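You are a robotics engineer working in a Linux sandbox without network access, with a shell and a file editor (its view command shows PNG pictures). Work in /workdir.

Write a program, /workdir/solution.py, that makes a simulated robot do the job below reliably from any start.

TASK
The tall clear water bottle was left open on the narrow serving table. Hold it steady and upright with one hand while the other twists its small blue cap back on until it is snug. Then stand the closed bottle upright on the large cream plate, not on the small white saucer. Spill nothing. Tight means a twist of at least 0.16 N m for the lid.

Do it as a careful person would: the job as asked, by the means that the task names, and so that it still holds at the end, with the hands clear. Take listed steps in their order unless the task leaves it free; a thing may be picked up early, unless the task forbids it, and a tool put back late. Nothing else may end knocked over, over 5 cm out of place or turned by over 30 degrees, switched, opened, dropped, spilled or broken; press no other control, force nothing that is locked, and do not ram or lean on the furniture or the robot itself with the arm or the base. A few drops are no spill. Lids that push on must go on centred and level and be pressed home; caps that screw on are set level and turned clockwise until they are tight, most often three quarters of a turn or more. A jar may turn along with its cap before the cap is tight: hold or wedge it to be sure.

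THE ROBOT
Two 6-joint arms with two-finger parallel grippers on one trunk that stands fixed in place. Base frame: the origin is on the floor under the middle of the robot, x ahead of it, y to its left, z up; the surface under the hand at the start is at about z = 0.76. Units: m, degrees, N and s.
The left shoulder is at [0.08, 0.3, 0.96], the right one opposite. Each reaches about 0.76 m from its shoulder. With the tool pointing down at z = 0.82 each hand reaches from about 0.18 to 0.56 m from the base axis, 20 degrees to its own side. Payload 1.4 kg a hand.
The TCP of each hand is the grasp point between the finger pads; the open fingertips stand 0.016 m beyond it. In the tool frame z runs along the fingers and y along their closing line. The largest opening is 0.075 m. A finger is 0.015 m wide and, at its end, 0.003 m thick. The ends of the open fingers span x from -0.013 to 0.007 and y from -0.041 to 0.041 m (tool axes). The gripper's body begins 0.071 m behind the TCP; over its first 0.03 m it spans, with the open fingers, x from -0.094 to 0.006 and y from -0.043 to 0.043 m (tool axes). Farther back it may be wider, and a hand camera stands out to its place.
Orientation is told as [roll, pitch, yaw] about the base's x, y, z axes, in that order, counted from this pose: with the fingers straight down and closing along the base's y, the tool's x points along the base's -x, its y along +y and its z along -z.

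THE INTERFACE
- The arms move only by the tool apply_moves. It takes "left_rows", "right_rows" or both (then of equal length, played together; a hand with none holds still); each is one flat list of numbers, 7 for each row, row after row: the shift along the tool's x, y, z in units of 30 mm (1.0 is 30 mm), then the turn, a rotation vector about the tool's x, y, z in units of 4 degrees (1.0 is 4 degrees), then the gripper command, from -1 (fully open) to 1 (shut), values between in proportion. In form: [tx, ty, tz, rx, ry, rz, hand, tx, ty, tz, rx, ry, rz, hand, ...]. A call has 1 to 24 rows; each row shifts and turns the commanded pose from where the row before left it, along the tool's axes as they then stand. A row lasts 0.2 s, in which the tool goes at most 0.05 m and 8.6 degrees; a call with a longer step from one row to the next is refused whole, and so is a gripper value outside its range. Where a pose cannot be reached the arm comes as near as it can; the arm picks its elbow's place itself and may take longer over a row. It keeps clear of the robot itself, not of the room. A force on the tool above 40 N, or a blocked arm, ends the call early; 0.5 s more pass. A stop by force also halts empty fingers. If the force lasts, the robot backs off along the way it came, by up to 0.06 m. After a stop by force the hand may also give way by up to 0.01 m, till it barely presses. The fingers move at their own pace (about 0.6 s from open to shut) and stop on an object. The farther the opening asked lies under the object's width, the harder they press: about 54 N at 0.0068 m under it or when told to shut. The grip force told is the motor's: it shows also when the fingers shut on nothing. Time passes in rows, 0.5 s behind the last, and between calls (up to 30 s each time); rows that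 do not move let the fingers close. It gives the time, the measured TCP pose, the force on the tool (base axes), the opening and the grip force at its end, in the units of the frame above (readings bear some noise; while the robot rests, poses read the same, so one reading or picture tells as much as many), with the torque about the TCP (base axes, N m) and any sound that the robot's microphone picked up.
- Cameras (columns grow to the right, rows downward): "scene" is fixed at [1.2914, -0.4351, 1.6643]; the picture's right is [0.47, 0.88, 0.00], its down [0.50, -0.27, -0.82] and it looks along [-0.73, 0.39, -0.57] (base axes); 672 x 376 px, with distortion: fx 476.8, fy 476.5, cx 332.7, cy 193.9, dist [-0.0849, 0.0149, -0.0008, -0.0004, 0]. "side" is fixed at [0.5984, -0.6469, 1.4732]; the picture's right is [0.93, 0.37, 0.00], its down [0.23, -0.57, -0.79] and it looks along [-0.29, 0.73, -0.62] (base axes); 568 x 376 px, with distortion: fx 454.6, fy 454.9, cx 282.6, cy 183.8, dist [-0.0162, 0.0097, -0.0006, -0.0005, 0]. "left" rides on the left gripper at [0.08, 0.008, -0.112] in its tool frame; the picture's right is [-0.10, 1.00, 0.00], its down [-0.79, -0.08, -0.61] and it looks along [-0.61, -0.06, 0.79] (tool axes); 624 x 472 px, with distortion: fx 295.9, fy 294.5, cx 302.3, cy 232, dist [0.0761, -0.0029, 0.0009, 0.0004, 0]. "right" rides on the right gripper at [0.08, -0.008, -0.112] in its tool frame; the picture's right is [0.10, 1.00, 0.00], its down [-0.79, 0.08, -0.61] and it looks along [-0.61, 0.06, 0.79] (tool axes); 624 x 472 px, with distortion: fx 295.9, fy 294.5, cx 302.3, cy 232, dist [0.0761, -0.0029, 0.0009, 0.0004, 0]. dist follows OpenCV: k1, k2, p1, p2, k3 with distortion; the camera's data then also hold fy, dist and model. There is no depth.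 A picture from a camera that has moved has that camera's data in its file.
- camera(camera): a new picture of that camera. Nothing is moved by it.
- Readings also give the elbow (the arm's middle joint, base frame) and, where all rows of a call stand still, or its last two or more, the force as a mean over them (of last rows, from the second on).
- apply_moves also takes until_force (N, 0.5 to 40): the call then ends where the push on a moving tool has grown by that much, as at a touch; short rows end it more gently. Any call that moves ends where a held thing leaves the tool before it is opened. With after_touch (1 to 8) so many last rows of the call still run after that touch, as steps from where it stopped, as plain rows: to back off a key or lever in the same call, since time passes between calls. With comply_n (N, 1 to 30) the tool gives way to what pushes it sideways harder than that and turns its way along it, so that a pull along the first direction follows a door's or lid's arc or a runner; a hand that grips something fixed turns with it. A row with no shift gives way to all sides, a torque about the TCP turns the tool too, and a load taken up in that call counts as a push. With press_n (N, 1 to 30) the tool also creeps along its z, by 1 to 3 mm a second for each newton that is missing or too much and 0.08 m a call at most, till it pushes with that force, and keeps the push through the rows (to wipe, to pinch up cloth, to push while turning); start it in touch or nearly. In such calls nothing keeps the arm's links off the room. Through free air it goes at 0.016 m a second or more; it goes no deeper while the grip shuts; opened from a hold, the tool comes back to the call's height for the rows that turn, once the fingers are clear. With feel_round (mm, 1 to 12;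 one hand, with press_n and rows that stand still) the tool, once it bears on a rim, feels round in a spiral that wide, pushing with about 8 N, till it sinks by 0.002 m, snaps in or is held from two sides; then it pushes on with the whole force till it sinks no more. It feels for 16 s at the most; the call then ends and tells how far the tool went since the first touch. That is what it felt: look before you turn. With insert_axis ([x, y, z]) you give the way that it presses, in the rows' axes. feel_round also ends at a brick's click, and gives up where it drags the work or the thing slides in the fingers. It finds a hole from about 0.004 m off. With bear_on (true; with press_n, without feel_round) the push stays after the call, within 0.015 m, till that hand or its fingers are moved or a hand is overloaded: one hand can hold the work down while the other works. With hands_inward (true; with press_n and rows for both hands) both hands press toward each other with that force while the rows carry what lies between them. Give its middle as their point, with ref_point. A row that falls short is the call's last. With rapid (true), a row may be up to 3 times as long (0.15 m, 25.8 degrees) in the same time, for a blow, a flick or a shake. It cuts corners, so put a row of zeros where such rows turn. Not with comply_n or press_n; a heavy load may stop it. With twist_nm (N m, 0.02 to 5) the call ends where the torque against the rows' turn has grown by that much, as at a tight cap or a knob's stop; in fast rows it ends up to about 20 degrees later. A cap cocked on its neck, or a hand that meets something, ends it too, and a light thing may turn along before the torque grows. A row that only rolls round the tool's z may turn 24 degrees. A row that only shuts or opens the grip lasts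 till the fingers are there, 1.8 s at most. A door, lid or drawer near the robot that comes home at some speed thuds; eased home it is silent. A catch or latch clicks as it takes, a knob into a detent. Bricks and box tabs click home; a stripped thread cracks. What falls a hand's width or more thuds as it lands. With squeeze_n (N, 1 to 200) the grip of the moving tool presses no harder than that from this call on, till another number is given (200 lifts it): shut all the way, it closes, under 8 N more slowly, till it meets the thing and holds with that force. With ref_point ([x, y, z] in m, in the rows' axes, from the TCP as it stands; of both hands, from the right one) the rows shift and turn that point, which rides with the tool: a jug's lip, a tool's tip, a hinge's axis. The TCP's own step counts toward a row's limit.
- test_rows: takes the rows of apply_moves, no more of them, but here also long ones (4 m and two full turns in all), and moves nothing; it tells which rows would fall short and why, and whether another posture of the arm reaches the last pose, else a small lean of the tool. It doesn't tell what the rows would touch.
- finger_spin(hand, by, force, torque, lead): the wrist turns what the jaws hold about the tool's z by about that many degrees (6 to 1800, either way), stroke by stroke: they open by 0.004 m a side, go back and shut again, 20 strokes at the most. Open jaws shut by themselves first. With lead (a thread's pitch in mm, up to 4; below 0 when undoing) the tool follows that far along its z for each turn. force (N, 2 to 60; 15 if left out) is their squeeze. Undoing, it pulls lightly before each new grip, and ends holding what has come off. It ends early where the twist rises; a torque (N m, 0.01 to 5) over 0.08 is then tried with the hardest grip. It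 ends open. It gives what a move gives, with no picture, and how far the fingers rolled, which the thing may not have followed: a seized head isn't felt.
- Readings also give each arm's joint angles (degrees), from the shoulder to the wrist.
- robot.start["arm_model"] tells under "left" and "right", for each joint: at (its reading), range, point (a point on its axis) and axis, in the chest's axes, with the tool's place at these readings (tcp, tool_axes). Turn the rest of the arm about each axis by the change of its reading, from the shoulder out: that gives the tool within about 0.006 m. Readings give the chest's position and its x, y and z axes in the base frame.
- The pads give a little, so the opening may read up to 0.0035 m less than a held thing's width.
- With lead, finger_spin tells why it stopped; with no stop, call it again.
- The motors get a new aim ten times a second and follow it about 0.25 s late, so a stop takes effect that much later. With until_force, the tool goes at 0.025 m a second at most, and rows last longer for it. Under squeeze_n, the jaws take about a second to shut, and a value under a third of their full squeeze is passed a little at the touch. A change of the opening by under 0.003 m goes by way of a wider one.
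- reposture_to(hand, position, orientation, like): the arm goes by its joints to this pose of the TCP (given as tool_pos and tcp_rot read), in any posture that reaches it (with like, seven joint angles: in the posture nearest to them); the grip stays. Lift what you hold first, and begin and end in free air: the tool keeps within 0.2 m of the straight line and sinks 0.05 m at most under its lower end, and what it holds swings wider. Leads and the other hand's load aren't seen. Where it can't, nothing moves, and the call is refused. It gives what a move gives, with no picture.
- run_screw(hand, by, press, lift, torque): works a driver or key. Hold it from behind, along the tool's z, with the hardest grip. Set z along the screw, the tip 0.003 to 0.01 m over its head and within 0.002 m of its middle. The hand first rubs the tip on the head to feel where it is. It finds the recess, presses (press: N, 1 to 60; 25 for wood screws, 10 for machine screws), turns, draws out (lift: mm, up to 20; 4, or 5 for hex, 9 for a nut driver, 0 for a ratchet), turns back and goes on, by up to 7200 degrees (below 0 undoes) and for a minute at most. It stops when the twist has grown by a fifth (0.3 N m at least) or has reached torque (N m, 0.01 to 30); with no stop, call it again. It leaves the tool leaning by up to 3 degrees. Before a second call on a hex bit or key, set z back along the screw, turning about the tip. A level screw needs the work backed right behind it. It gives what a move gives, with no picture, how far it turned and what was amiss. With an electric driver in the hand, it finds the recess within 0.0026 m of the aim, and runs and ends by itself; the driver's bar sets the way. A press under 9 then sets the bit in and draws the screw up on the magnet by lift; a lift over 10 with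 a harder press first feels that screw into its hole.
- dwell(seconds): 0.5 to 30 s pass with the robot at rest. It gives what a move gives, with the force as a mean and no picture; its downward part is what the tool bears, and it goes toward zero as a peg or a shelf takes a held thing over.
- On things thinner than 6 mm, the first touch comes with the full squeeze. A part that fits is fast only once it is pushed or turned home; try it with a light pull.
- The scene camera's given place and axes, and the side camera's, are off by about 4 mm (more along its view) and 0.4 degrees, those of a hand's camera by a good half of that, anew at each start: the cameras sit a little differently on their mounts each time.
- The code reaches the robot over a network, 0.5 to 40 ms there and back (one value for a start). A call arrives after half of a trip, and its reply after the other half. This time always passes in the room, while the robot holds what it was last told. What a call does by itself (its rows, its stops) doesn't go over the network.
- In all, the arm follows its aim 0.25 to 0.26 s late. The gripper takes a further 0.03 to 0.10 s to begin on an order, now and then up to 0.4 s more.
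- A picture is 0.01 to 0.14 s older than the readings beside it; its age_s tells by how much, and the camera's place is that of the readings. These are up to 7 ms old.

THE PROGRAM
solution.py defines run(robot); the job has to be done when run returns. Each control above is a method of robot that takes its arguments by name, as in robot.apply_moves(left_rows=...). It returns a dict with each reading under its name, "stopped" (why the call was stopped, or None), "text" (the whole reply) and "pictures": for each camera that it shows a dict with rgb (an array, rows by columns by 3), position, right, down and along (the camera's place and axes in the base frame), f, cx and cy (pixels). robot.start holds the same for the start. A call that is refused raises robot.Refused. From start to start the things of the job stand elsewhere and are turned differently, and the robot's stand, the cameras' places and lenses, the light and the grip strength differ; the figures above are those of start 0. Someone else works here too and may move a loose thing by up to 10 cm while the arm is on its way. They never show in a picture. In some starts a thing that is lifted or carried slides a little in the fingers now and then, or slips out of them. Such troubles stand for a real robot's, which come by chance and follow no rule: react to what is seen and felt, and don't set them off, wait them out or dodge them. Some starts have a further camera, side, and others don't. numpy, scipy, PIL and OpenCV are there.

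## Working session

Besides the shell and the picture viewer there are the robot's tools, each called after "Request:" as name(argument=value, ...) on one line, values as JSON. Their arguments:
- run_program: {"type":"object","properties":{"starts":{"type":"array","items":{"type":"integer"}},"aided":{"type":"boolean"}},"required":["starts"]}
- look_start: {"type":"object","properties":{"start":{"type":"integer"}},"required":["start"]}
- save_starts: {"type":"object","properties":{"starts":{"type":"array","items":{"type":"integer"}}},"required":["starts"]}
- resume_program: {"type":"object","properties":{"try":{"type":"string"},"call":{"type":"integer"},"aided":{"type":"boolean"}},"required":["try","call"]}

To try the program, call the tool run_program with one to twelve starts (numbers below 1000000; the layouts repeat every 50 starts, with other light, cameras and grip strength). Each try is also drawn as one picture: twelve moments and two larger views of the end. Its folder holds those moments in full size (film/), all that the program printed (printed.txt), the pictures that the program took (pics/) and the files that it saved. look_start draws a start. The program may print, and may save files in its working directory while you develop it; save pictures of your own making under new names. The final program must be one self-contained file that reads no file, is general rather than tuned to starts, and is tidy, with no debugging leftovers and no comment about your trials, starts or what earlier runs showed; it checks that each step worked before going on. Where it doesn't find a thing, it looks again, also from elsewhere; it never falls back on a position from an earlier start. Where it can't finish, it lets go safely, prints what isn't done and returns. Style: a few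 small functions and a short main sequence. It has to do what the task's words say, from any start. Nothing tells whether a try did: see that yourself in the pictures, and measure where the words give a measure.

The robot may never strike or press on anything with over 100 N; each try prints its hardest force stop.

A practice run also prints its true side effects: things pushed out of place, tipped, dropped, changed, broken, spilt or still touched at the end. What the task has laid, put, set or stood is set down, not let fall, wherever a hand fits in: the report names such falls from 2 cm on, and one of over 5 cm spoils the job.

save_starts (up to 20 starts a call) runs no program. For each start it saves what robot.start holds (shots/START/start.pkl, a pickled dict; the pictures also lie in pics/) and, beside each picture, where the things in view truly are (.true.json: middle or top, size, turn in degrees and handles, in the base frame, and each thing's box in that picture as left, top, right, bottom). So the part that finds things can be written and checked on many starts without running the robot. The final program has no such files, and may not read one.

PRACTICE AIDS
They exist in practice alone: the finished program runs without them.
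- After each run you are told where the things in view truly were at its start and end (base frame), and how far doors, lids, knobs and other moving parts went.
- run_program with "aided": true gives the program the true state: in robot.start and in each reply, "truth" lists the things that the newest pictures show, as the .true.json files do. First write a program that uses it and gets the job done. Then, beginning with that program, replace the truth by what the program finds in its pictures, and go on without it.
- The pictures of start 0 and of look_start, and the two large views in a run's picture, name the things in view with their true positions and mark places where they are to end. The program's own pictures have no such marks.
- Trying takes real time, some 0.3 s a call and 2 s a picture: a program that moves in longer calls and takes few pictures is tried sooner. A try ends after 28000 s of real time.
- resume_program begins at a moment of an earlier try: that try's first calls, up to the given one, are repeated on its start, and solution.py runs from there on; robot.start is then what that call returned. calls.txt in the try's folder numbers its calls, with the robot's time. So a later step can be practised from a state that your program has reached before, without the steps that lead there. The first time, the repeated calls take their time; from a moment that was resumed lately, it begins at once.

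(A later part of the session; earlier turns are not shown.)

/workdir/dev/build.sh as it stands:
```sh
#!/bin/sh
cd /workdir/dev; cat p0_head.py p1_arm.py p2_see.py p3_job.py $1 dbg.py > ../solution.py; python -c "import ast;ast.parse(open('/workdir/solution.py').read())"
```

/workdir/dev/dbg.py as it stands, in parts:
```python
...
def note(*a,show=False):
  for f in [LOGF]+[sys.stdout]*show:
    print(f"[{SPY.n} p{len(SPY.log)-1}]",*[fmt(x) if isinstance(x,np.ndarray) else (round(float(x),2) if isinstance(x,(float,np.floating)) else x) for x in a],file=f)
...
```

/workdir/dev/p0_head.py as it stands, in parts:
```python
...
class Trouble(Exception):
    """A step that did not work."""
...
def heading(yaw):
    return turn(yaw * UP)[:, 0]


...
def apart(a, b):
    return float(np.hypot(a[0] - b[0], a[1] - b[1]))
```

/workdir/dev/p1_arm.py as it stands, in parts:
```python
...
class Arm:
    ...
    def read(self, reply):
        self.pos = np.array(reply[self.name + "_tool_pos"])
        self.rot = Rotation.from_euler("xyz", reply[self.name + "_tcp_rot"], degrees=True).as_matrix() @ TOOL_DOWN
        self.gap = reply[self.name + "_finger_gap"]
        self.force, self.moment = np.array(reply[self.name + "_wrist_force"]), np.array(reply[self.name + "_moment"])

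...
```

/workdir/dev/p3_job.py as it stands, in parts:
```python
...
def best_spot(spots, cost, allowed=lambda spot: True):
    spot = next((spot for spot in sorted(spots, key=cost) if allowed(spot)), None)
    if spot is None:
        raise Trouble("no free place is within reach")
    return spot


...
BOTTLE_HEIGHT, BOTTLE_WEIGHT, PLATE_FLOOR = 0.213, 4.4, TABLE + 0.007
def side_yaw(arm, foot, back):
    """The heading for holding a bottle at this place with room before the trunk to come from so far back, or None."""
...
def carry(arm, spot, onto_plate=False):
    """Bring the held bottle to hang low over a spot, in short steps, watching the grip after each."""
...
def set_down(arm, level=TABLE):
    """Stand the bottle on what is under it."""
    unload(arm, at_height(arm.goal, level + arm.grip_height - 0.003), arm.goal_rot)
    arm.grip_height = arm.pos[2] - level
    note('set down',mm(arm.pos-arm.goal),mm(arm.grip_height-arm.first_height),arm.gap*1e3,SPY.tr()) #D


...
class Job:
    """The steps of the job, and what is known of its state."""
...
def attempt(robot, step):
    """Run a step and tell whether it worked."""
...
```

```bash
cd /workdir/dev; cat p2_see.py
```

```text
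# ---------------------------------------------------------------- seeing
# A pose is (x, y, z, lean_x, lean_y): the foot of a round thing and the slant of its axis.
# Pixels and picture directions are complex numbers, column + 1j * row.

class View:
    """A picture, with the means to score how well the outlines of round things lie on its edges."""

    def __init__(self, picture, doubt=0.025):
        self.lens, self.doubt = picture, doubt
        self.origin = np.array(picture["position"], float)
        self.axes = np.array([picture[key] for key in ("right", "down", "along")], float)
        rgb = picture["rgb"].astype(np.float32)
        colour = np.log(rgb + 15)
        self.layers = {"light": colour.mean(2), "blue": colour[..., 2] - colour[..., 0], "tint": (rgb[..., 2] - rgb[..., 0]) / 100}

    def table_poses(self):
        """Upright poses on the table within the arms' range, about three pixels apart."""
        lens = self.lens
        rows, columns = np.mgrid[0:lens["rgb"].shape[0]:3, 0:lens["rgb"].shape[1]:3].reshape(2, -1)
        rays = np.c_[(columns - lens["cx"]) / lens["f"], (rows - lens["cy"]) / lens["fy"], np.ones(len(rows))] @ self.axes
        rays = rays[rays[:, 2] < -0.1]
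        feet = self.origin + rays * (TABLE - self.origin[2]) / rays[:, 2:]
        feet = feet[(feet[:, 0] > -0.1) & (np.hypot(feet[:, 0], abs(feet[:, 1]) - 0.3) < 0.85)][:30000]
        return np.c_[feet, np.zeros((len(feet), 2))]

    def lathe(self, poses, radius, height, angle):
        """Pixels of points on round things; angle 0 faces the camera and rising angles run anticlockwise."""
        foot, axis = poses[:, :3] - self.origin, axis_of(poses)
        side = unit(np.cross(foot, axis))
        frame = np.float32(np.stack([foot, axis, np.cross(side, axis), side]) @ self.axes.T).transpose(0, 2, 1)[..., None]
        radius, height, angle = np.float32(radius), np.float32(height), np.float32(np.radians(angle))
        x, y, depth = frame[0] + height * frame[1] + radius * np.cos(angle) * frame[2] + radius * np.sin(angle) * frame[3]
        x, y, lens = x / np.maximum(depth, 1e-3), y / np.maximum(depth, 1e-3), self.lens
        square = np.minimum(x * x + y * y, 2)
        bend = 1 + square * (float(lens["dist"][0]) + square * float(lens["dist"][1]))
        return x * bend * float(lens["f"]) + float(lens["cx"]) + 1j * (y * bend * float(lens["fy"]) + float(lens["cy"]))

    def flanks(self, poses, low, high, count=6):
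        """Pixels of the two silhouette lines of a cone, given by (radius, height) at its ends."""
        radius, height = np.linspace(low, high, count).T
        away = self.origin - poses[:, None, :3]
        taper = (high[0] - low[0]) / (high[1] - low[1])
        cosine = (radius + taper * (away[..., 2] - height)) / np.hypot(away[..., 0], away[..., 1])
        angle = np.degrees(np.arccos(np.clip(cosine, -0.9, 0.9)))
        return self.lathe(poses, radius, height, angle), self.lathe(poses, radius, height, -angle)[:, ::-1]

    def mean(self, pixels, layer):
        return sample(self.layers[layer], pixels).mean(1)

    @lru_cache(16)
    def edges(self, layer, blur, power, faint):
        image = cv2.GaussianBlur(self.layers[layer], (0, 0), 0.8)
        slope = (cv2.Sobel(image, -1, 1, 0) + 1j * cv2.Sobel(image, -1, 0, 1)) / 8
        field = (slope / np.hypot(abs(slope), faint)) ** power
        return cv2.GaussianBlur(np.dstack([field.real, field.imag]), (0, 0), blur)

    def match(self, curves, layer, blur, signed=True, faint=0.04):
        """-1..1 for each curve: how far the layer has an edge along it (if signed: rising to its left)."""
        power, step = 1 if signed else 2, np.diff(curves)
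        field = sample(self.edges(layer, blur, power, faint), curves[:, 1:] - step / 2)
        normal = (-1j * step / (abs(step) + 1e-9)) ** power
        return (field[..., 0] * normal.real + field[..., 1] * normal.imag).mean(1)


def sample(image, pixels):
    return cv2.remap(image, np.float32(pixels.real), np.float32(pixels.imag), cv2.INTER_LINEAR)


def axis_of(pose):
    return unit(np.concatenate([pose[..., 3:5], np.ones_like(pose[..., :1])], -1))


NEAR_ARC = np.linspace(-65, 65, 8)
BODY = [((0.0304, 0.01), (0.0304, 0.058)), ((0.0315, 0.062), (0.0315, 0.13)), ((0.029, 0.14), (0.014, 0.18))]


def bottle_outline(view, poses, blur):
    return np.mean([view.match(line, "light", blur, signed=False) for cone in BODY for line in view.flanks(poses, *cone)], 0)


def bottle_from_afar(view, poses, blur):
    """The bottle's outline, with a pale label that has a blue lower border."""
    low, high = (view.lathe(poses, 0.0315, height, NEAR_ARC) for height in (0.0625, 0.1085))
    sides = sum(view.match(line, "light", blur) for line in view.flanks(poses, (0.0315, 0.07), (0.0315, 0.108), 4))
    label = sides - view.match(high, "light", blur) + view.match(view.lathe(poses, 0.0315, 0.059, NEAR_ARC), "blue", blur)
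    below, pale, above = (view.mean(view.lathe(poses, radius, height, NEAR_ARC[2:6]), "light")
                          for radius, height in ((0.03, 0.035), (0.0315, 0.092), (0.022, 0.16)))
    return (0.6 * bottle_outline(view, poses, blur) + 0.1 * label) * np.clip(0.7 + 2 * (pale - np.minimum(below, above)), 0.7, 1)


def bottle_close(view, poses, blur):
    """The bottle's outline and its label: a blue border, low at the back and high in front, and a blue line on top."""
    def border(height, blur):
        arc = view.lathe(poses, 0.0315, height, NEAR_ARC)
        return view.match(arc, "light", blur) - view.match(arc, "blue", blur)

    foot = view.match(view.lathe(poses, 0.0315, 0.061, NEAR_ARC), "blue", blur)
    inner = np.minimum(0.8 * border(0.064, blur).clip(0) + 1.2 * border(0.0775, max(blur, 2)).clip(0), 1.6)
    return 0.55 * bottle_outline(view, poses, blur) + 0.09 * (1.5 * foot + inner - border(0.108, blur))


def cap_lying(view, poses, blur):
    """A blue disc: the near half of its lower rim and the far half of its upper one."""
    angle = np.r_[np.linspace(-90, 90, 9), np.linspace(90, 270, 9), -90]
    outline = view.lathe(poses, 0.0155, np.r_[[0] * 9, [0.013] * 9, 0], angle)
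    inside = view.mean(view.lathe(poses, 0.008, 0.008, np.arange(0, 360, 60)), "blue")
    return view.match(outline, "blue", blur, faint=0.08) * np.clip(0.7 + inside, 0, 1)


def drum(view, poses, blur, radius, low, high):
    """The near lower rim and the sides of a blue cylinder."""
    angle = np.r_[[-85] * 4, np.linspace(-75, 75, 13), [85] * 4]
    height = np.interp(range(len(angle)), [0, 3, 17, 20], [high, low, low, high])
    return view.match(view.lathe(poses, radius, height, angle), "tint", blur, faint=0.15)


def cap_held(view, poses, blur):
    return drum(view, poses, blur, 0.0155, 0, 0.009)


def neck_open(view, poses, blur):
    """The blue ring round the bottle's neck; the pose is that of the mouth above it."""
    inner = view.lathe(poses, 0.0144, -0.0123, np.linspace(-100, 100, 17))
    return (drum(view, poses, blur, 0.0157, -0.0159, -0.0123) - view.match(inner, "tint", blur, faint=0.15)) / 2


def neck_capped(view, poses, blur):
    """The ring and the cap above it; the pose is that of the mouth."""
    return drum(view, poses, blur, 0.0157, -0.0159, 0.003)


def cap_on_rim(view, poses, blur):
    """The cap level with the mouth. In place of a slant the pose holds the cap's offset from the mouth, 1 mm a degree."""
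    cap, offset = poses * [1, 1, 1, 0, 0], np.degrees(poses[:, 3:]) / 1000 @ np.eye(2, 5)
    return 0.4 * cap_held(view, cap, blur) + 0.6 * neck_open(view, cap - offset, blur)


def plate_lying(view, poses, blur):
    """A pale disc of the large plate's size."""
    return view.match(view.lathe(poses, 0.099, 0.02, np.linspace(0, 360, 33)), "light", blur, faint=0.08)


CLUTTER = {bottle_from_afar: 0.48, cap_lying: 0.66, plate_lying: 0.6}


def fit(view, thing, guess, sideways, along, up=0.0, lean=0.0, count=2000):
    """The best pose of a thing within the given distances (m) and lean (degrees) of a guess, and its score."""
    ahead = unit((guess[:3] - view.origin) * [1, 1, 0])
    across, lean = np.cross(UP, ahead), np.radians(lean)
    spread = np.zeros((5, 5))
    spread[:3, :3], spread[3:, 3:] = [sideways * across, along * ahead, up * UP], lean * np.eye(2)
    random = np.random.default_rng(0)
    steps = random.uniform(-1, 1, (4 * count, 5))
    for stage, blur in enumerate((3, 2, 2, 1, 1, 1, 0.5, 0.5, 0.5)):
        scores = thing(view, guess + steps @ spread, blur)
        best = steps[np.argsort(-scores)[:max(count // 40 >> stage, 4)]]
        shape = np.r_[0.12 * 0.6 ** stage * np.eye(5), (best - best.mean(0)) / np.sqrt(4 * len(best))]
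        steps = random.permutation(np.resize(best, (count, 5))) + random.normal(size=(count, len(shape))) @ shape
        steps = np.r_[best, steps.clip(-1.3, 1.3)]
    return guess + best[0] @ spread, float(scores.max())


@lru_cache(48)
def sightings(view, thing, most=3):
    """The likeliest places of a thing on the table in one view, as (foot, score)."""
    poses, found = view.table_poses(), []
    scores = thing(view, poses, 2) if len(poses) else []
    while len(poses) and len(found) < most:
        peak = poses[np.argmax(scores)]
        size = np.linalg.norm(peak[:3] - view.origin)
        pose, score = fit(view, thing, peak, 0.01 * size, 0.03 * size, 0.4 * view.doubt, 100 * view.doubt, count=200)
        found.append((pose[:3], score))
        others = np.linalg.norm(poses - peak, axis=1) > 0.05
        poses, scores = poses[others], scores[others]
    return found


def locate(views, thing, near=None, hidden=0.0):
    """The place on the table that the views agree on best for a thing of which a share may be hidden, or None."""
    floor = CLUTTER[thing] * (1 - hidden)
    seen = [(foot, (score - floor) ** 2, view) for view in views for foot, score in sightings(view, thing)
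            if score > floor and (near is None or apart(foot, near) < 0.17)]
    groups = [[max(close, key=lambda sight: sight[1]) for view in views
               if (close := [sight for sight in seen if sight[2] is view and apart(sight[0], foot) < 0.06])]
              for foot, _, _ in seen]
    best = max(groups, key=lambda group: sum(vote for _, vote, _ in group), default=[])
    if sum(vote for _, vote, _ in best) < 0.03:
        return None
    weights = [vote / view.doubt ** 2 for _, vote, view in best]
    return at_height(np.average([foot for foot, _, _ in best], 0, weights), TABLE)


def fixed_views(robot):
    return [View(robot.camera(camera=name)["pictures"][name], doubt=0.012)
            for name in ("scene", "side") if name in robot.start["pictures"]]
```

```bash
cd /workdir/dev; cat p3_job.py; cat dbg.py; cat x_moved.py
```

```text
# ---------------------------------------------------------------- finding

STATIONS = [("right", 45, 62), ("right", 10, 70), ("right", -25, 72), ("left", -45, 60), ("left", 0, 72),
            ("left", 45, 84), ("left", 90, 84), ("left", 20, 62), ("left", -25, 84),
            ("right", -45, 62), ("right", -10, 60), ("right", 25, 84)]


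def park(arm, yaw=None, pitch=70):
    """Raise the hand above everything and draw it in; there its reading shows what it is commanded to."""
    if arm.aim[2] < 1.02:
        arm.move(arm.aim + 0.03 * UP, arm.aim_rot, speed=0.08)
        arm.move(at_height(arm.aim, 1.05), facing(yaw_of(arm.aim_rot), min(65, pitch_of(arm.aim_rot) + 25)))
    yaw = {"left": 0, "right": -20}[arm.name] if yaw is None else yaw
    arm.move(arm.polar(0.25, yaw, 1.08), facing(yaw, pitch), speed=0.24)
    if np.linalg.norm(arm.aim - arm.pos) > 0.009 or np.linalg.norm(angles(arm.aim_rot @ arm.rot.T)) > 2:
        note('RESYNC',arm.name,mm(arm.aim-arm.pos),show=True) #D
        arm.aim, arm.aim_rot = arm.pos, arm.rot
        arm.move(arm.goal)


def survey(arms, things):
    """Look over the table with the given arms, from one station after another, until the things are found."""
    views = fixed_views(arms[0].robot)
    stations = [(arm, yaw, pitch) for name, yaw, pitch in STATIONS for arm in arms if arm.name == name]
    for count, (arm, yaw, pitch) in enumerate(stations, 1):
        park(arm, yaw, pitch)
        views.append(arm.look())
        if count >= 2 * len(arms) + 1:
            places = [locate(views, thing) for thing in things]
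            if all(place is not None for place in places):
                for arm in arms:
                    park(arm)
                return places
    raise Trouble("not everything was found on the table")


def table_spots(bottle, cap, plate):
    """Free places that must be on the table, since they lie between things that stand on it."""
    shares = np.linspace(0, 1, 16)
    ends = [plate + 0.06 * heading(yaw) for yaw in range(0, 360, 45)]
    spots = [(1 - a) * (bottle + b * (cap - bottle)) + a * end for a in shares for b in shares[:12:2] for end in ends]
    return [spot for spot in np.unique(np.round(spots, 2), axis=0) if apart(spot, plate) > 0.16]


def best_spot(spots, cost, allowed=lambda spot: True):
    spot = next((spot for spot in sorted(spots, key=cost) if allowed(spot)), None)
    if spot is None:
        raise Trouble("no free place is within reach")
    return spot


# ---------------------------------------------------------------- the bottle

GRIP_HEIGHT, GRIP_PITCH, STAND_OFF = 0.093, 17, 0.11
BOTTLE_HEIGHT, BOTTLE_WEIGHT, PLATE_FLOOR = 0.213, 4.4, TABLE + 0.007


def side_yaw(arm, foot, back):
    """The heading for holding a bottle at this place with room before the trunk to come from so far back, or None."""
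    grip = at_height(foot, TABLE + GRIP_HEIGHT)
    for offset in (0, 15, -15, 30, -30, 45, -45, 60, -60):
        yaw = arm.bearing(foot) + offset
        way, rot = heading(yaw), facing(yaw, GRIP_PITCH)
        heel = grip - (back + 0.12) * way
        if apart(heel, arm.base) > 0.19 and (heel[0] > 0.215 or abs(heel[1]) > 0.3) and all(
                arm.reaches(p, rot) for p in (grip + 0.05 * UP + 0.015 * way, grip - back * way, grip - back * way + 0.04 * UP)):
            return yaw
    return None


def side_grip(pose, yaw, back):
    """The tool pose that is square to the bottle and so far short of holding it."""
    tilt = Rotation.align_vectors(axis_of(pose), UP)[0].as_matrix()
    return pose[:3] + tilt @ (GRIP_HEIGHT * UP - back * heading(yaw)), tilt @ facing(yaw, GRIP_PITCH)


def holds_bottle(arm):
    """Whether the fingers are on the bottle's body, about where they first gripped it."""
    return arm.grip > 0 and 0.057 < arm.gap < 0.068 and arm.grip_height < arm.first_height + 0.02


def take_bottle(arm, foot):
    """Close in on the bottle from the side, steering by the hand's camera, and grip it."""
    yaw = side_yaw(arm, foot, STAND_OFF)
    if yaw is None:
        raise Trouble("the bottle is out of reach")
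    away = -STAND_OFF * heading(yaw)
    arm.fingers(-1)
    arm.move(at_height(foot + 1.3 * away, 1.02), facing(yaw, 55))
    seen = locate([arm.look()] + fixed_views(arm.robot), bottle_from_afar, near=foot)
    note('hover',arm.name,seen if seen is None else mm(seen-foot),SPY.tr()) #D
    if seen is not None and apart(seen, foot) > 0.045:
        raise Trouble("the bottle has been moved")
    arm.reach(at_height(foot + 1.15 * away, TABLE + GRIP_HEIGHT + 0.035), facing(yaw, GRIP_PITCH + 5))
    pose, score = fit(arm.look(), bottle_close, np.r_[foot, 0, 0], 0.05, 0.05, 0.045, 7, count=5000)
    note('first',score,mm(pose[:3]-foot),np.degrees(pose[3:]).round(1),SPY.tr()) #D
    for back in (0.085, 0.055, 0.055, 0.055):
        if score < 0.5:
            break
        arm.reach(*side_grip(pose, yaw, back), speed=0.08)
        before, (pose, score) = pose, fit(arm.look(), bottle_close, pose, 0.015, 0.02, 0.015, 4)
        note('close',score,mm(pose[:3]-foot),np.degrees(pose[3:]).round(1),SPY.tr()) #D
        if back < 0.06 and score >= 0.5 and abs((pose - before)[:3] @ heading(yaw + 90)) < 0.002:
            arm.reach(*side_grip(pose, yaw, 0.03), speed=0.05)
            arm.reach(*side_grip(pose, yaw, 0), speed=0.05)
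            note('before',SPY.tr()) #D
            arm.fingers(1, squeeze_n=40)
            arm.first_height = arm.grip_height = arm.pos[2] - TABLE
            note('grip',arm.gap*1e3,mm(arm.pos),SPY.tr()) #D
            if holds_bottle(arm):
                return
            break
    let_go(arm)
    raise Trouble("the bottle was not gripped")


def let_go(arm):
    """Stand the bottle if it hangs, open the hand and draw it back."""
    if arm.load:
        set_down(arm)
    arm.fingers(-1)
    arm.move(arm.aim - 0.075 * heading(yaw_of(arm.aim_rot)) + 0.005 * UP, arm.aim_rot, speed=0.06)


def watch_grip(arm):
    """See by its label whether the bottle has slid down in the fingers, and note how high it is held now."""
    if arm.gap < 0.057:
        return
    axis, slid = arm.rot @ facing(0, GRIP_PITCH)[2], arm.grip_height - arm.first_height
    guess = np.r_[arm.pos - (GRIP_HEIGHT + slid + 0.019) * axis, axis[:2] / axis[2]]
    pose, score = fit(arm.look(), bottle_close, guess, 0.006, 0.014, 0.027, 5, count=1200)
    seen = (arm.pos - pose[:3]) @ axis_of(pose) - GRIP_HEIGHT
    note('watch',score,m1(seen),m1(slid),'true',m1(arm.pos[2]-arm.first_height-(truth('b')[2]-.1065)),show=bool(score<.5 or seen>slid+.008)) #D
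    if score > 0.45 and seen > slid + 0.008:
        arm.grip_height = arm.first_height + seen


def carry(arm, spot, onto_plate=False):
    """Bring the held bottle to hang low over a spot, in short steps, watching the grip after each."""
    yaw = side_yaw(arm, spot, 0.075)
    if yaw is None:
        raise Trouble("the place for the bottle is out of reach")
    rot, weight, stop = turn((yaw - yaw_of(arm.goal_rot)) * UP) @ arm.goal_rot, BOTTLE_WEIGHT, None
    for _ in range(40):
        height, gap = TABLE + arm.grip_height + (0.04 if onto_plate else 0.025), arm.gap
        length, degrees, along = arm.arc(at_height(arm.goal, height), arm.goal_rot, at_height(spot, height), rot)
        hanging = arm.load and arm.goal[2] > height - 0.001
        if hanging and length < 0.001:
            return
        share = 1 / np.ceil(max(length / 0.045, degrees / 12)) if hanging else 0
        stop = arm.bear([along(0), along(share)] if stop else [along(share)], weight)
        note('carry',round(share,2),weight,mm(arm.pos-arm.goal),'lag',mm(arm.aim-arm.pos),arm.gap*1e3,SPY.tr()) #D
        if arm.pos[2] > height + 0.022 or arm.gap < gap - 0.004:
            catch_slip(arm, *along(share / 2), on_rim=onto_plate and 0.04 < apart(arm.pos, spot) < 0.14)
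        elif not stop:
            weight = np.clip(weight + 40 * (height - 0.005 - arm.pos[2]), 3.8, 5.8)
            watch_grip(arm)
    raise Trouble("the bottle did not get to its place")


def catch_slip(arm, pos, rot, on_rim):
    """The bottle has slid down and stands near a pose. Give it up for a new grip, unless it is safer to keep hold."""
    arm.slips += 1
    if arm.gap < 0.018:
        arm.bear([(arm.pos + 0.02 * UP, arm.rot)], 0)
    else:
        unload(arm, at_height(pos, arm.pos[2] - 0.005), rot)
    arm.grip_height = arm.pos[2] - TABLE
    note('SLID',mm(arm.grip_height-arm.first_height),arm.gap*1e3,SPY.tr(),show=True) #D
    if arm.gap < 0.018 or (arm.slips < 5 and not on_rim and side_yaw(arm, pos, STAND_OFF) is not None):
        raise Trouble("the bottle slipped in the hand")


def unload(arm, pos, rot):
    """Go down to a pose, and lower still until the bottle stands and no longer pulls the hand down."""
    for _ in range(4):
        if not arm.bear([(pos, rot)], 0) and arm.pos[2] > pos[2]:
            return
        pos = at_height(pos, min(pos[2], arm.pos[2] - 0.005))


def set_down(arm, level=TABLE):
    """Stand the bottle on what is under it."""
    unload(arm, at_height(arm.goal, level + arm.grip_height - 0.003), arm.goal_rot)
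    arm.grip_height = arm.pos[2] - level
    note('set down',mm(arm.pos-arm.goal),mm(arm.grip_height-arm.first_height),arm.gap*1e3,SPY.tr()) #D


# ---------------------------------------------------------------- the cap

PINCH, FINGERTIP = np.array([-0.002, 0, 0.010]), np.array([0.007, 0, 0.016])
SEAT_DEPTH, TIGHT, OVER_BOTTLE = 0.0065, 0.42, 1.03


def steepest(arm, points, flattest=42):
    """The steepest pitch at which the hand reaches all these points."""
    return next((pitch for pitch in range(90, flattest, -4)
                 if all(arm.reaches(point, facing(arm.bearing(point), pitch), 2) for point in points)), flattest)


def pinch(foot, rot, clearance):
    """Where the tool is when its pads are beside a cap and its tips so far above the cap's lower rim."""
    return at_height(foot - rot @ PINCH, foot[2] + clearance - (rot @ FINGERTIP)[2])


def holds_cap(arm):
    return arm.grip > 0 and 0.026 < arm.gap < 0.036


def find_cap(arm, guess, sideways, up):
    pose, score = fit(arm.look(), cap_lying, np.r_[guess, 0, 0], sideways, sideways, up, 6, count=int(1500 + 70000 * sideways))
    note('cap',score,mm(pose[:3]-guess),np.degrees(pose[3:]).round(1),round(pitch_of(arm.rot)),SPY.tr()) #D
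    if score < 0.6:
        raise Trouble("the cap is not where it was seen")
    return pose[:3]


def take_cap(arm, place, most_pitch, slack):
    """Come down on the cap, if it lies within the slack of its place, steering by the hand's camera; pinch and lift it."""
    way = heading(yaw := arm.bearing(place))
    above = place + 0.13 * UP - 0.04 * way
    arm.fingers(-1)
    arm.move(above, facing(yaw, min(most_pitch + 12, steepest(arm, [above]))))
    foot = find_cap(arm, place, 0.08, 0.04)
    if apart(foot, place) > slack:
        raise Trouble("the cap has been moved")
    arm.pitch = min(most_pitch, steepest(arm, [foot + 0.015 * (UP + way), foot + 0.06 * UP]))
    note('cap hover',arm.pitch) #D
    rot = facing(arm.bearing(foot), arm.pitch)
    arm.move(pinch(foot, rot, 0.055) - 0.015 * way, rot, speed=0.1)
    foot = find_cap(arm, foot, 0.03, 0.035)
    for clearance, window in ((0.025, 0.012), (0.016, 0.006)):
        arm.reach(pinch(foot, rot, clearance), speed=0.1)
        foot = find_cap(arm, foot, window, window)
    arm.reach(pinch(foot, rot, 0.003), speed=0.04)
    arm.glide(arm.aim - 0.006 * UP, arm.aim_rot, speed=0.02)
    note('cap low',mm(arm.pos-pinch(foot, rot, 0)),SPY.tr()) #D
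    arm.picked_at = arm.aim, arm.aim_rot
    arm.fingers(1, squeeze_n=20)
    note('cap grip',arm.gap*1e3,SPY.tr()) #D
    arm.move(arm.goal + 0.04 * UP, speed=0.06)
    if not holds_cap(arm):
        raise Trouble("the cap was not gripped")


def put_cap_back(arm):
    """Lay the held cap down where it was picked up."""
    pos, rot = arm.picked_at
    arm.move(at_height(pos, OVER_BOTTLE), rot)
    arm.reach(pos + 0.04 * UP)
    arm.move(pos, speed=0.03)
    arm.fingers(-1)


def find_cap_in_hand(arm, view):
    """The middle of the held cap's lower rim, in the tool's axes."""
    guess = arm.pos - pinch(np.zeros(3), arm.rot, 0.004)
    pose, score = fit(view, cap_held, np.r_[guess, 0, 0], 0.004, 0.006, 0.007)
    note('in hand',score,m1(pose[:3]-guess),SPY.tr()) #D
    if score < 0.3 or not holds_cap(arm):
        raise Trouble("the cap slipped in the hand")
    return arm.rot.T @ (pose[:3] - arm.pos)


def find_mouth(view, thing, guess, sideways, up):
    pose, score = fit(view, thing, np.r_[guess, 0, 0], sideways, sideways, up, count=int(600 + 100000 * sideways))
    note(thing.__name__,score,m1(pose[:3]-guess)) #D
    if score < 0.4:
        raise Trouble("the bottle's neck is not where it should be")
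    return pose[:3]


def hover(arm, mouth):
    """Bring the cap down to just over the mouth. Returns where it is held and the pose to command for landing."""
    for window, height in ((0.03, 0.028), (0.012, 0.014), (0.006, None)):
        view = arm.look()
        held, mouth = find_cap_in_hand(arm, view), find_mouth(view, neck_open, mouth, window, 0.7 * window)
        if height:
            arm.reach(mouth - arm.goal_rot @ held + height * UP, speed=0.06)
    return held, arm.aim + mouth - arm.pos - arm.rot @ held


def land(arm, aim):
    """Come down at a place until the cap is borne, always from the same side so that friction errs alike."""
    top = aim + 0.012 * UP
    corners = [arm.aim, at_height(arm.aim, top[2]), top + 0.01 * heading(arm.bearing(aim) + 135), top, aim]
    arm.play([(pos, arm.aim_rot) for a, b in zip(corners, corners[1:]) for pos in np.linspace(a, b, 4)[1:]])
    for _ in range(7):
        height = arm.pos[2]
        arm.glide(arm.aim - 0.004 * UP, arm.aim_rot, speed=0.025)
        if height - arm.pos[2] < 0.0015:
            return
    raise Trouble("the cap was lowered and met nothing")


def next_offset(misses):
    """Given the seen offsets (ahead, aside) from the mouth at which the cap stayed on the rim, the likeliest one to fit."""
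    grid = np.mgrid[-4:4.1:0.25, -3:3.1:0.25].reshape(2, -1).T / 1000

    def fits(offsets):
        return np.exp(-(np.linalg.norm(grid[:, None] - offsets, axis=2) / 0.0011) ** 4)

    odds = (4 + (((grid - [0.0005, 0]) / [0.0012, 0.0007]) ** 2).sum(1)) ** -3 * np.prod(1 - 0.9 * fits(misses), axis=1)
    return grid[np.argmax(fits(grid) @ odds)]


def seat_cap(arm, mouth):
    """Set the cap down on the mouth again and again, mending its place, until it sinks in. Returns the mouth."""
    held, aim = hover(arm, mouth)
    axes = turn(yaw_of(arm.goal_rot) * UP)[:, :2]
    aim, rim, misses = aim + axes @ [0.002, 0.001] + 0.004 * UP, 0, []
    while len(misses) < 30 and holds_cap(arm):
        land(arm, aim)
        cap = arm.pos + arm.rot @ held
        if arm.pos[2] < rim - 0.004:
            note('SEATED after',len(misses),'want',m1(want),SPY.tr(),show=True) #D
            return find_mouth(arm.look(), neck_capped, cap + SEAT_DEPTH * UP, 0.004, 0.004)
        pose, score = fit(arm.look(), cap_on_rim, np.r_[cap, 0, 0], 0.004, 0.006, 0.007, 9, count=1500)
        note('rest',score,'off',fmt(np.degrees(pose[3:])@axes[:2],1),'true',m1((truth('c')-truth('b'))@axes),'moved',m1(pose[:3]-cap),SPY.tr()) #D
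        if score < 0.4:
            raise Trouble("the cap is not seen on the mouth")
        held, rim = arm.rot.T @ (pose[:3] - arm.pos), arm.pos[2]
        misses.append(np.degrees(pose[3:]) / 1000 @ axes[:2])
        aim = at_height(aim + axes @ np.clip(next_offset(misses) - misses[-1], -0.007, 0.007), arm.aim[2] + 0.008)
        want=next_offset(misses) #D
    raise Trouble("the cap did not go onto the neck")


def stroke_ends(arm, mouth, pitch, other_yaw):
    """The headings from and to which the hand can turn the cap, with the elbow well bent and clear of the other hand."""
    ends, least, most = [], other_yaw + min(60, 2 * (90 - pitch)), other_yaw + 125
    for step in (5, -5):
        yaw = middle = arm.bearing(mouth)
        while abs(yaw - middle) < 70 and (yaw < most if step > 0 else yaw > least) and arm.reaches(
                pinch(mouth, rot := facing(yaw + step, pitch), -0.008), rot, [3, 3, 8, 3, 3, 3]):
            yaw += step
        ends.append(yaw)
    return ends


def swing(arm, centre, degrees, sink=0.0, **options):
    """Turn the hand about the upright line through a point."""
    shares = np.linspace(0, 1, int(abs(degrees) / 6.5) + 2)[1:]
    return arm.play([(centre + turn(s * degrees * UP) @ (arm.aim - centre) - s * sink * UP, turn(s * degrees * UP) @ arm.aim_rot)
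                     for s in shares], **options)


def stroke(arm, mouth, end):
    """Turn the held cap clockwise up to a heading and let go of it. Returns the angle and whether it is tight."""
    begin = yaw_of(arm.rot)
    resisted = swing(arm, mouth, min(end - yaw_of(arm.aim_rot), 0), 0.002, twist_nm=0.22)
    ms=[arm.moment[2]] #D
    for _ in range(12 if resisted else 0):
        if arm.moment[2] < TIGHT and yaw_of(arm.aim_rot) > end - 5:
            swing(arm, mouth, -2)
            ms.append(arm.moment[2]) #D
    result = begin - yaw_of(arm.rot), bool(resisted and arm.moment[2] >= TIGHT)
    note('stroke',bool(resisted),result[0],fmt(ms,2),arm.gap*1e3,SPY.tr(),show=result[1]) #D
    arm.glide(arm.pos, arm.rot)
    arm.fingers(-0.4)
    return result


def regrip(arm, mouth, yaw, pitch):
    """Turn the open hand back to a heading, centre it on the cap and pinch. Returns the mouth."""
    arm.glide(pinch(mouth, rot := facing(yaw_of(arm.rot), pitch), -0.003), rot, speed=0.06)
    swing(arm, mouth, yaw - yaw_of(rot))
    rot = facing(yaw, pitch)
    for window in (0.018, 0.014, 0.008, 0.008):
        mouth = find_mouth(arm.look(), neck_capped, mouth, window, window)
        if np.linalg.norm(pinch(mouth, rot, -0.005) - arm.pos) < 0.002:
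            break
        arm.reach(pinch(mouth, rot, -0.005), rot, speed=0.04)
    arm.fingers(1, squeeze_n=35)
    if not holds_cap(arm):
        raise Trouble("the cap was not gripped again")
    return arm.pos - pinch(np.zeros(3), arm.rot, -0.005)


# ---------------------------------------------------------------- the job

class Job:
    """The steps of the job, and what is known of its state."""

    def __init__(self, robot):
        self.robot, self.left, self.right = robot, Arm(robot, "left"), Arm(robot, "right")
        self.cap = self.plate = self.spots = self.mouth = None
        self.turned, self.cap_tried, self.tight, self.done = 0.0, False, False, False

    def next_step(self):
        if not holds_bottle(self.left):
            return self.hold_bottle
        if self.tight:
            return self.stand_on_plate
        if self.mouth is not None:
            return self.tighten_cap
        return self.put_cap_on if holds_cap(self.right) else self.fetch_cap

    def work_spot(self, bottle, allowed=lambda spot: True):
        """The place for the bottle at which the right hand turns best and still has room to pick up the cap."""
        left, right = self.left, self.right

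        def room(spot):
            return (spot - right.base) @ heading(right.bearing(self.cap) + 90)

        def cost(spot):
            return (max(apart(spot, right.base), 0.36) + 0.1 * abs(apart(spot, left.base) - 0.5)
                    + 3 * max(0.14 - room(spot), 0) + 0.04 * (spot is not bottle))

        handy = [spot for spot in self.spots if 0.37 < apart(spot, left.base) < 0.64]
        return best_spot(handy + [bottle], cost, lambda spot: room(spot) > 0.1 and allowed(spot)
                         and (spot is bottle or side_yaw(left, spot, STAND_OFF) is not None))

    def look_round(self):
        """Find the things that the job still needs. Returns the bottle's place."""
        arms = [self.right, self.left]
        for arm in arms:
            park(arm)
        if self.mouth is not None or holds_cap(self.right):
            bottle, self.plate = survey(arms, [bottle_from_afar, plate_lying])
        else:
            bottle, self.cap, self.plate = survey(arms, [bottle_from_afar, cap_lying, plate_lying])
            self.spots = table_spots(bottle, self.cap, self.plate)
        note('survey',mm((bottle-truth('b'))[:2]),mm((self.cap-truth('c'))[:2]),mm((self.plate-truth('p'))[:2])) #D
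        return bottle

    def hold_bottle(self):
        """Get the bottle into the left hand; the right hand first passes it along if it stands out of reach."""
        left, right = self.left, self.right
        if left.grip > 0:
            bottle = at_height(left.goal, TABLE)
            let_go(left)
        else:
            bottle = self.look_round()
        if self.tight and apart(bottle, self.plate) < 0.04:
            self.done = True
            return
        if side_yaw(left, bottle, STAND_OFF) is None and not holds_cap(right):
            spot = self.work_spot(bottle, lambda spot: spot is not bottle and side_yaw(right, spot, 0.075) is not None)
            take_bottle(right, bottle)
            try:
                carry(right, spot + at_height(right.goal - bottle, 0))
            finally:
                let_go(right)
            park(right)
            bottle = spot
        take_bottle(left, bottle)

    def fetch_cap(self):
        """Bring the bottle to where it is out of the right hand's way and pick up the cap."""
        left, right, bottle = self.left, self.right, at_height(self.left.goal, TABLE)
        if self.cap_tried:
            self.cap = survey([right], [cap_lying])[0]
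        spot = self.work_spot(bottle)
        if apart(spot, bottle) > 0.015:
            carry(left, spot)
            return set_down(left)
        slack, self.cap_tried = 0.08 if self.cap_tried else 0.04, True
        take_cap(right, self.cap, steepest(right, [at_height(bottle + 0.015 * heading(right.bearing(bottle)), OVER_BOTTLE)]), slack)

    def put_cap_on(self):
        """Lift the cap straight up, bring it across to the bottle and seat it."""
        right, mouth = self.right, at_height(self.left.pos, TABLE + BOTTLE_HEIGHT)
        above = at_height(right.aim, OVER_BOTTLE)
        right.move(above, facing(right.bearing(above), min(right.pitch, steepest(right, [above], 26))))
        rot = facing(right.bearing(mouth), right.pitch)
        right.reach(at_height(mouth - rot @ PINCH, OVER_BOTTLE), rot)
        self.mouth, self.turned = seat_cap(right, mouth), 0.0

    def tighten_cap(self):
        """Turn the seated cap stroke by stroke until the wrist feels that it is tight."""
        right, left_yaw = self.right, yaw_of(self.left.rot)
        ends = {pitch: stroke_ends(right, self.mouth, pitch, left_yaw) for pitch in range(90, 41, -6)}
        pitch = max(ends, key=lambda pitch: min(ends[pitch][0] - ends[pitch][1], 110) * (90 + pitch))
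        note('ranges',pitch,np.round(ends[pitch]),left_yaw) #D
        if holds_cap(right):
            self.turned += stroke(right, self.mouth, stroke_ends(right, self.mouth, right.pitch, left_yaw)[1])[0]
        else:
            rot = facing(right.bearing(self.mouth), pitch)
            right.reach(pinch(self.mouth, rot, 0.04), rot)
            self.mouth = find_mouth(right.look(), neck_capped, self.mouth, 0.02, 0.015)
        while self.turned < 720:
            self.mouth = regrip(right, self.mouth, ends[pitch][0], pitch)
            angle, resisted = stroke(right, self.mouth, ends[pitch][1])
            self.turned += max(angle, 10)
            if resisted and self.turned > 170:
                note('turned',self.turned,show=True) #D
                self.tight = True
                return park(right)
        raise Trouble("the cap does not get tight")

    def stand_on_plate(self):
        """Carry the bottle until it is seen to hang over the middle of the plate, set it down and let go."""
        left = self.left
        for _ in range(4):
            plate = locate(fixed_views(self.robot), plate_lying, self.plate, hidden=0.4)
            note('plate',plate if plate is None else mm((plate-truth('p'))[:2]),mm((truth('b')-truth('p'))[:2]),SPY.tr()) #D
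            self.plate = self.plate if plate is None else plate
            if apart(left.goal, self.plate) < 0.015:
                break
            carry(left, self.plate, onto_plate=True)
        set_down(left, PLATE_FLOOR)
        height = PLATE_FLOOR + left.first_height
        foot = at_height(left.pos, height - GRIP_HEIGHT)
        let_go(left)
        left.move(at_height(left.goal, height + 0.01))
        pose, score = fit(left.look(), bottle_close, np.r_[foot, 0, 0], 0.025, 0.025, 0.025, 7, count=4000)
        note('end',score,np.degrees(pose[3:]).round(1),mm((truth('b')-truth('p'))[:2]),SPY.tr(),show=True) #D
        if score < 0.5:
            raise Trouble("the bottle is not seen standing on the plate")
        self.done = True

    def back_off(self):
        """After a step has failed, put down a bottle that still hangs and bring the right hand clear."""
        left, right = self.left, self.right
        if left.load:
            let_go(left)
            park(left)
        if self.mouth is not None and not self.tight:
            right.fingers(-0.4)
        if holds_cap(right):
            right.move(right.aim + 0.03 * UP, right.aim_rot, speed=0.06)
        else:
            park(right)

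    def leave(self):
        """Let go of whatever is still held and bring both hands clear."""
        if self.left.grip > 0:
            let_go(self.left)
        park(self.left)
        if holds_cap(self.right):
            put_cap_back(self.right)
        park(self.right)


def attempt(robot, step):
    """Run a step and tell whether it worked."""
    try:
        step()
    except (Trouble, robot.Refused) as trouble:
        print("Trouble:", trouble)
        note('TROUBLE',trouble,SPY.tr()) #D
        return False
    return True


def run(robot):
    job, troubles = Job(robot), 0
    for _ in range(60):
        if not attempt(robot, job.next_step()):
            troubles += 1
            attempt(robot, job.back_off)
        if job.done or troubles == 16:
            break
    attempt(robot, job.leave)
    fixed_views(robot);note('time',SPY.last['time'],show=True) #D
    print("Done." if job.done else "Not done: the bottle is not on the plate" + ("." if job.tight else " and its cap is not tight."))


# ======== development wrapper (not part of the final program)
import pickle, sys, traceback
def fmt(v,n=3): return np.array2string(np.asarray(v,float),precision=n,suppress_small=True,floatmode='fixed',separator=',',max_line_width=200).replace(' ','')
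SPY=None
class Spy:
    def __init__(s,robot):
        s.robot=robot; s.start=robot.start; s.Refused=robot.Refused; s.log=[]; s.T={}; s.last=robot.start; s.n=0; s.calls=[]
        s.take(robot.start)
    def take(s,r):
        for t in r.get('truth') or []: s.T[t['name']]=t
    def who(s):
        f=sys._getframe(2);n=[]
        while f and len(n)<8:
            n.append(f.f_code.co_name);f=f.f_back
        return [x for x in n if x not in('look','play','glide','move','reach','fingers','call','<listcomp>','<genexpr>','<lambda>','fixed_views')][0]
    def __getattr__(s,name):
        def call(*a,**k):
            r=getattr(s.robot,name)(*a,**k); s.take(r); s.n+=1; who=s.who()
            if name=='camera':
                r2=dict(r);r2['reply']={x:y for x,y in s.last.items() if x not in('pictures','arm_model')};r2['T']=dict(s.T);r2['n']=s.n
                s.log.append((who,k['camera'],r2))
            else:
                s.last=r; s.calls.append((s.n,who,name,k,{x:y for x,y in r.items() if x not in('pictures','text')}))
                t=[l for l in r['text'].split('\n') if not l.startswith(('left','right','chest','time','head','stops so','stopped in'))]
                t+=[l[:40] for l in r['text'].split('\n') if 'out of reach' in l]
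                if r['stopped'] and 'torque grew' not in r['stopped']: t.append(r['stopped'][:70])
                if t: note('TEXT',who,[x[:60] for x in t],show=True)
            return r
        return call
    def tr(s):
        return ' '.join(f"{k}{mm(s.T[n]['centre'])}t{s.T[n].get('tilt')}"+(f"y{s.T[n].get('yaw'):.0f}" if k=='C' else '') for k,n in(('B','water bottle'),('C','lid')) if n in s.T)
LOGF=open('notes.txt','w',buffering=1)
def note(*a,show=False):
  for f in [LOGF]+[sys.stdout]*show:
    print(f"[{SPY.n} p{len(SPY.log)-1}]",*[fmt(x) if isinstance(x,np.ndarray) else (round(float(x),2) if isinstance(x,(float,np.floating)) else x) for x in a],file=f)
def truth(name): return np.array(SPY.T.get({'b':'water bottle','c':'lid','p':'side plate'}[name],{'centre':[0,0,0]})['centre'])
def mm(v): return fmt(np.asarray(v)*1e3,0).replace('.','')
def m1(v): return fmt(np.asarray(v)*1e3,1)
real_run=run
def run(robot):
    global SPY
    SPY=Spy(robot)
    try: real_run(SPY)
    except Exception: traceback.print_exc(file=sys.stdout)
    finally:
        pickle.dump(SPY.log,open('log.pkl','wb')); pickle.dump((SPY.calls,{k:v for k,v in robot.start.items() if k!='pictures'}),open('calls.pkl','wb'))

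NOSIDE=True
real_look=Job.look_round
def look_round(self):
    b=real_look(self)
    if not hasattr(self,'bent'):
        self.bent=True
        rng=np.random.default_rng(int(self.robot.start['pictures']['scene']['rgb'].sum())%100000)
        d=[rng.uniform(.04,.1)*heading(rng.uniform(0,360)) for _ in range(3)]
        note('FAKE',mm(d[0]),mm(d[1]),mm(d[2]),show=True)
        self.cap=self.cap+d[1]; self.plate=self.plate+d[2]; self.fake=d
        b=b+d[0]
    return b
Job.look_round=look_round
run0=run
def run(robot):
    if NOSIDE: robot.start['pictures'].pop('side',None)
    run0(robot)
```

```bash
cd /workdir/dev; mkdir -p bak5; cp p0_head.py p1_arm.py p2_see.py p3_job.py bak5/
python - <<'E'
s=open('p3_job.py').read()
old=s[s.index("            if apart(left.goal, self.plate) < 0.015:"):s.index("        set_down(left, PLATE_FLOOR)")]
new='''            spot = spot_on_plate(left, self.plate)
            if apart(left.goal, spot) < 0.015:
                break
            carry(left, spot, onto_plate=True)
'''
s=s.replace(old,new)
s=s.replace('''            raise Trouble("the bottle is not seen standing on the plate")
        self.done = True
''','''            raise Trouble("the bottle is not seen standing on the plate")
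        self.done = plate is not None
''')
s=s.replace('''def catch_slip(arm, pos, rot, on_rim):''','''def spot_on_plate(arm, plate):
    """The place nearest to the plate's middle at which the arm can stand the bottle."""
    spots = [plate] + [plate + radius * heading(yaw) for radius in (0.012, 0.025) for yaw in range(0, 360, 45)]
    return best_spot(spots, lambda spot: apart(spot, plate), lambda spot: side_yaw(arm, spot, 0.075) is not None)


def catch_slip(arm, pos, rot, on_rim):''')
s=s.replace('''def attempt(robot, step):
    """Run a step and tell whether it worked."""
    try:
        step()
    except (Trouble, robot.Refused) as trouble:
        print("Trouble:", trouble)
''','''def attempt(step):
    """Run a step and tell whether it worked."""
    try:
        step()
    except Exception as trouble:
        print("Trouble:", trouble)
        if not isinstance(trouble,Trouble): traceback.print_exc(file=sys.stdout) #D
''')
s=s.replace("attempt(robot, job.","attempt(job.")
open('p3_job.py','w').write(s)
E
diff bak5/p3_job.py p3_job.py
cat > x_confirm.py <<'E'

real_stand=Job.stand_on_plate
def stand_on_plate(self):
    real_stand(self)
    if not hasattr(self,'once'):
        self.once=True; self.done=False; note('FORCED CONFIRM',show=True)
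Job.stand_on_plate=stand_on_plate
E
./build.sh x_confirm.py; ls /workdir/runs | tail -3
```

```text
161a162,167
> def spot_on_plate(arm, plate):
>     """The place nearest to the plate's middle at which the arm can stand the bottle."""
>     spots = [plate] + [plate + radius * heading(yaw) for radius in (0.012, 0.025) for yaw in range(0, 360, 45)]
>     return best_spot(spots, lambda spot: apart(spot, plate), lambda spot: side_yaw(arm, spot, 0.075) is not None)
> 
> 
500c506,507
<             if apart(left.goal, self.plate) < 0.015:
---
>             spot = spot_on_plate(left, self.plate)
>             if apart(left.goal, spot) < 0.015:
502c509
<             carry(left, self.plate, onto_plate=True)
---
>             carry(left, spot, onto_plate=True)
512c519
<         self.done = True
---
>         self.done = plate is not None
537c544
< def attempt(robot, step):
---
> def attempt(step):
541c548
<     except (Trouble, robot.Refused) as trouble:
---
>     except Exception as trouble:
542a550
>         if not isinstance(trouble,Trouble): traceback.print_exc(file=sys.stdout) #D
551c559
<         if not attempt(robot, job.next_step()):
---
>         if not attempt(job.next_step()):
553c561
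<             attempt(robot, job.back_off)
---
>             attempt(job.back_off)
556c564
<     attempt(robot, job.leave)
---
>     attempt(job.leave)
054_start273
054_start275
054_start276
```

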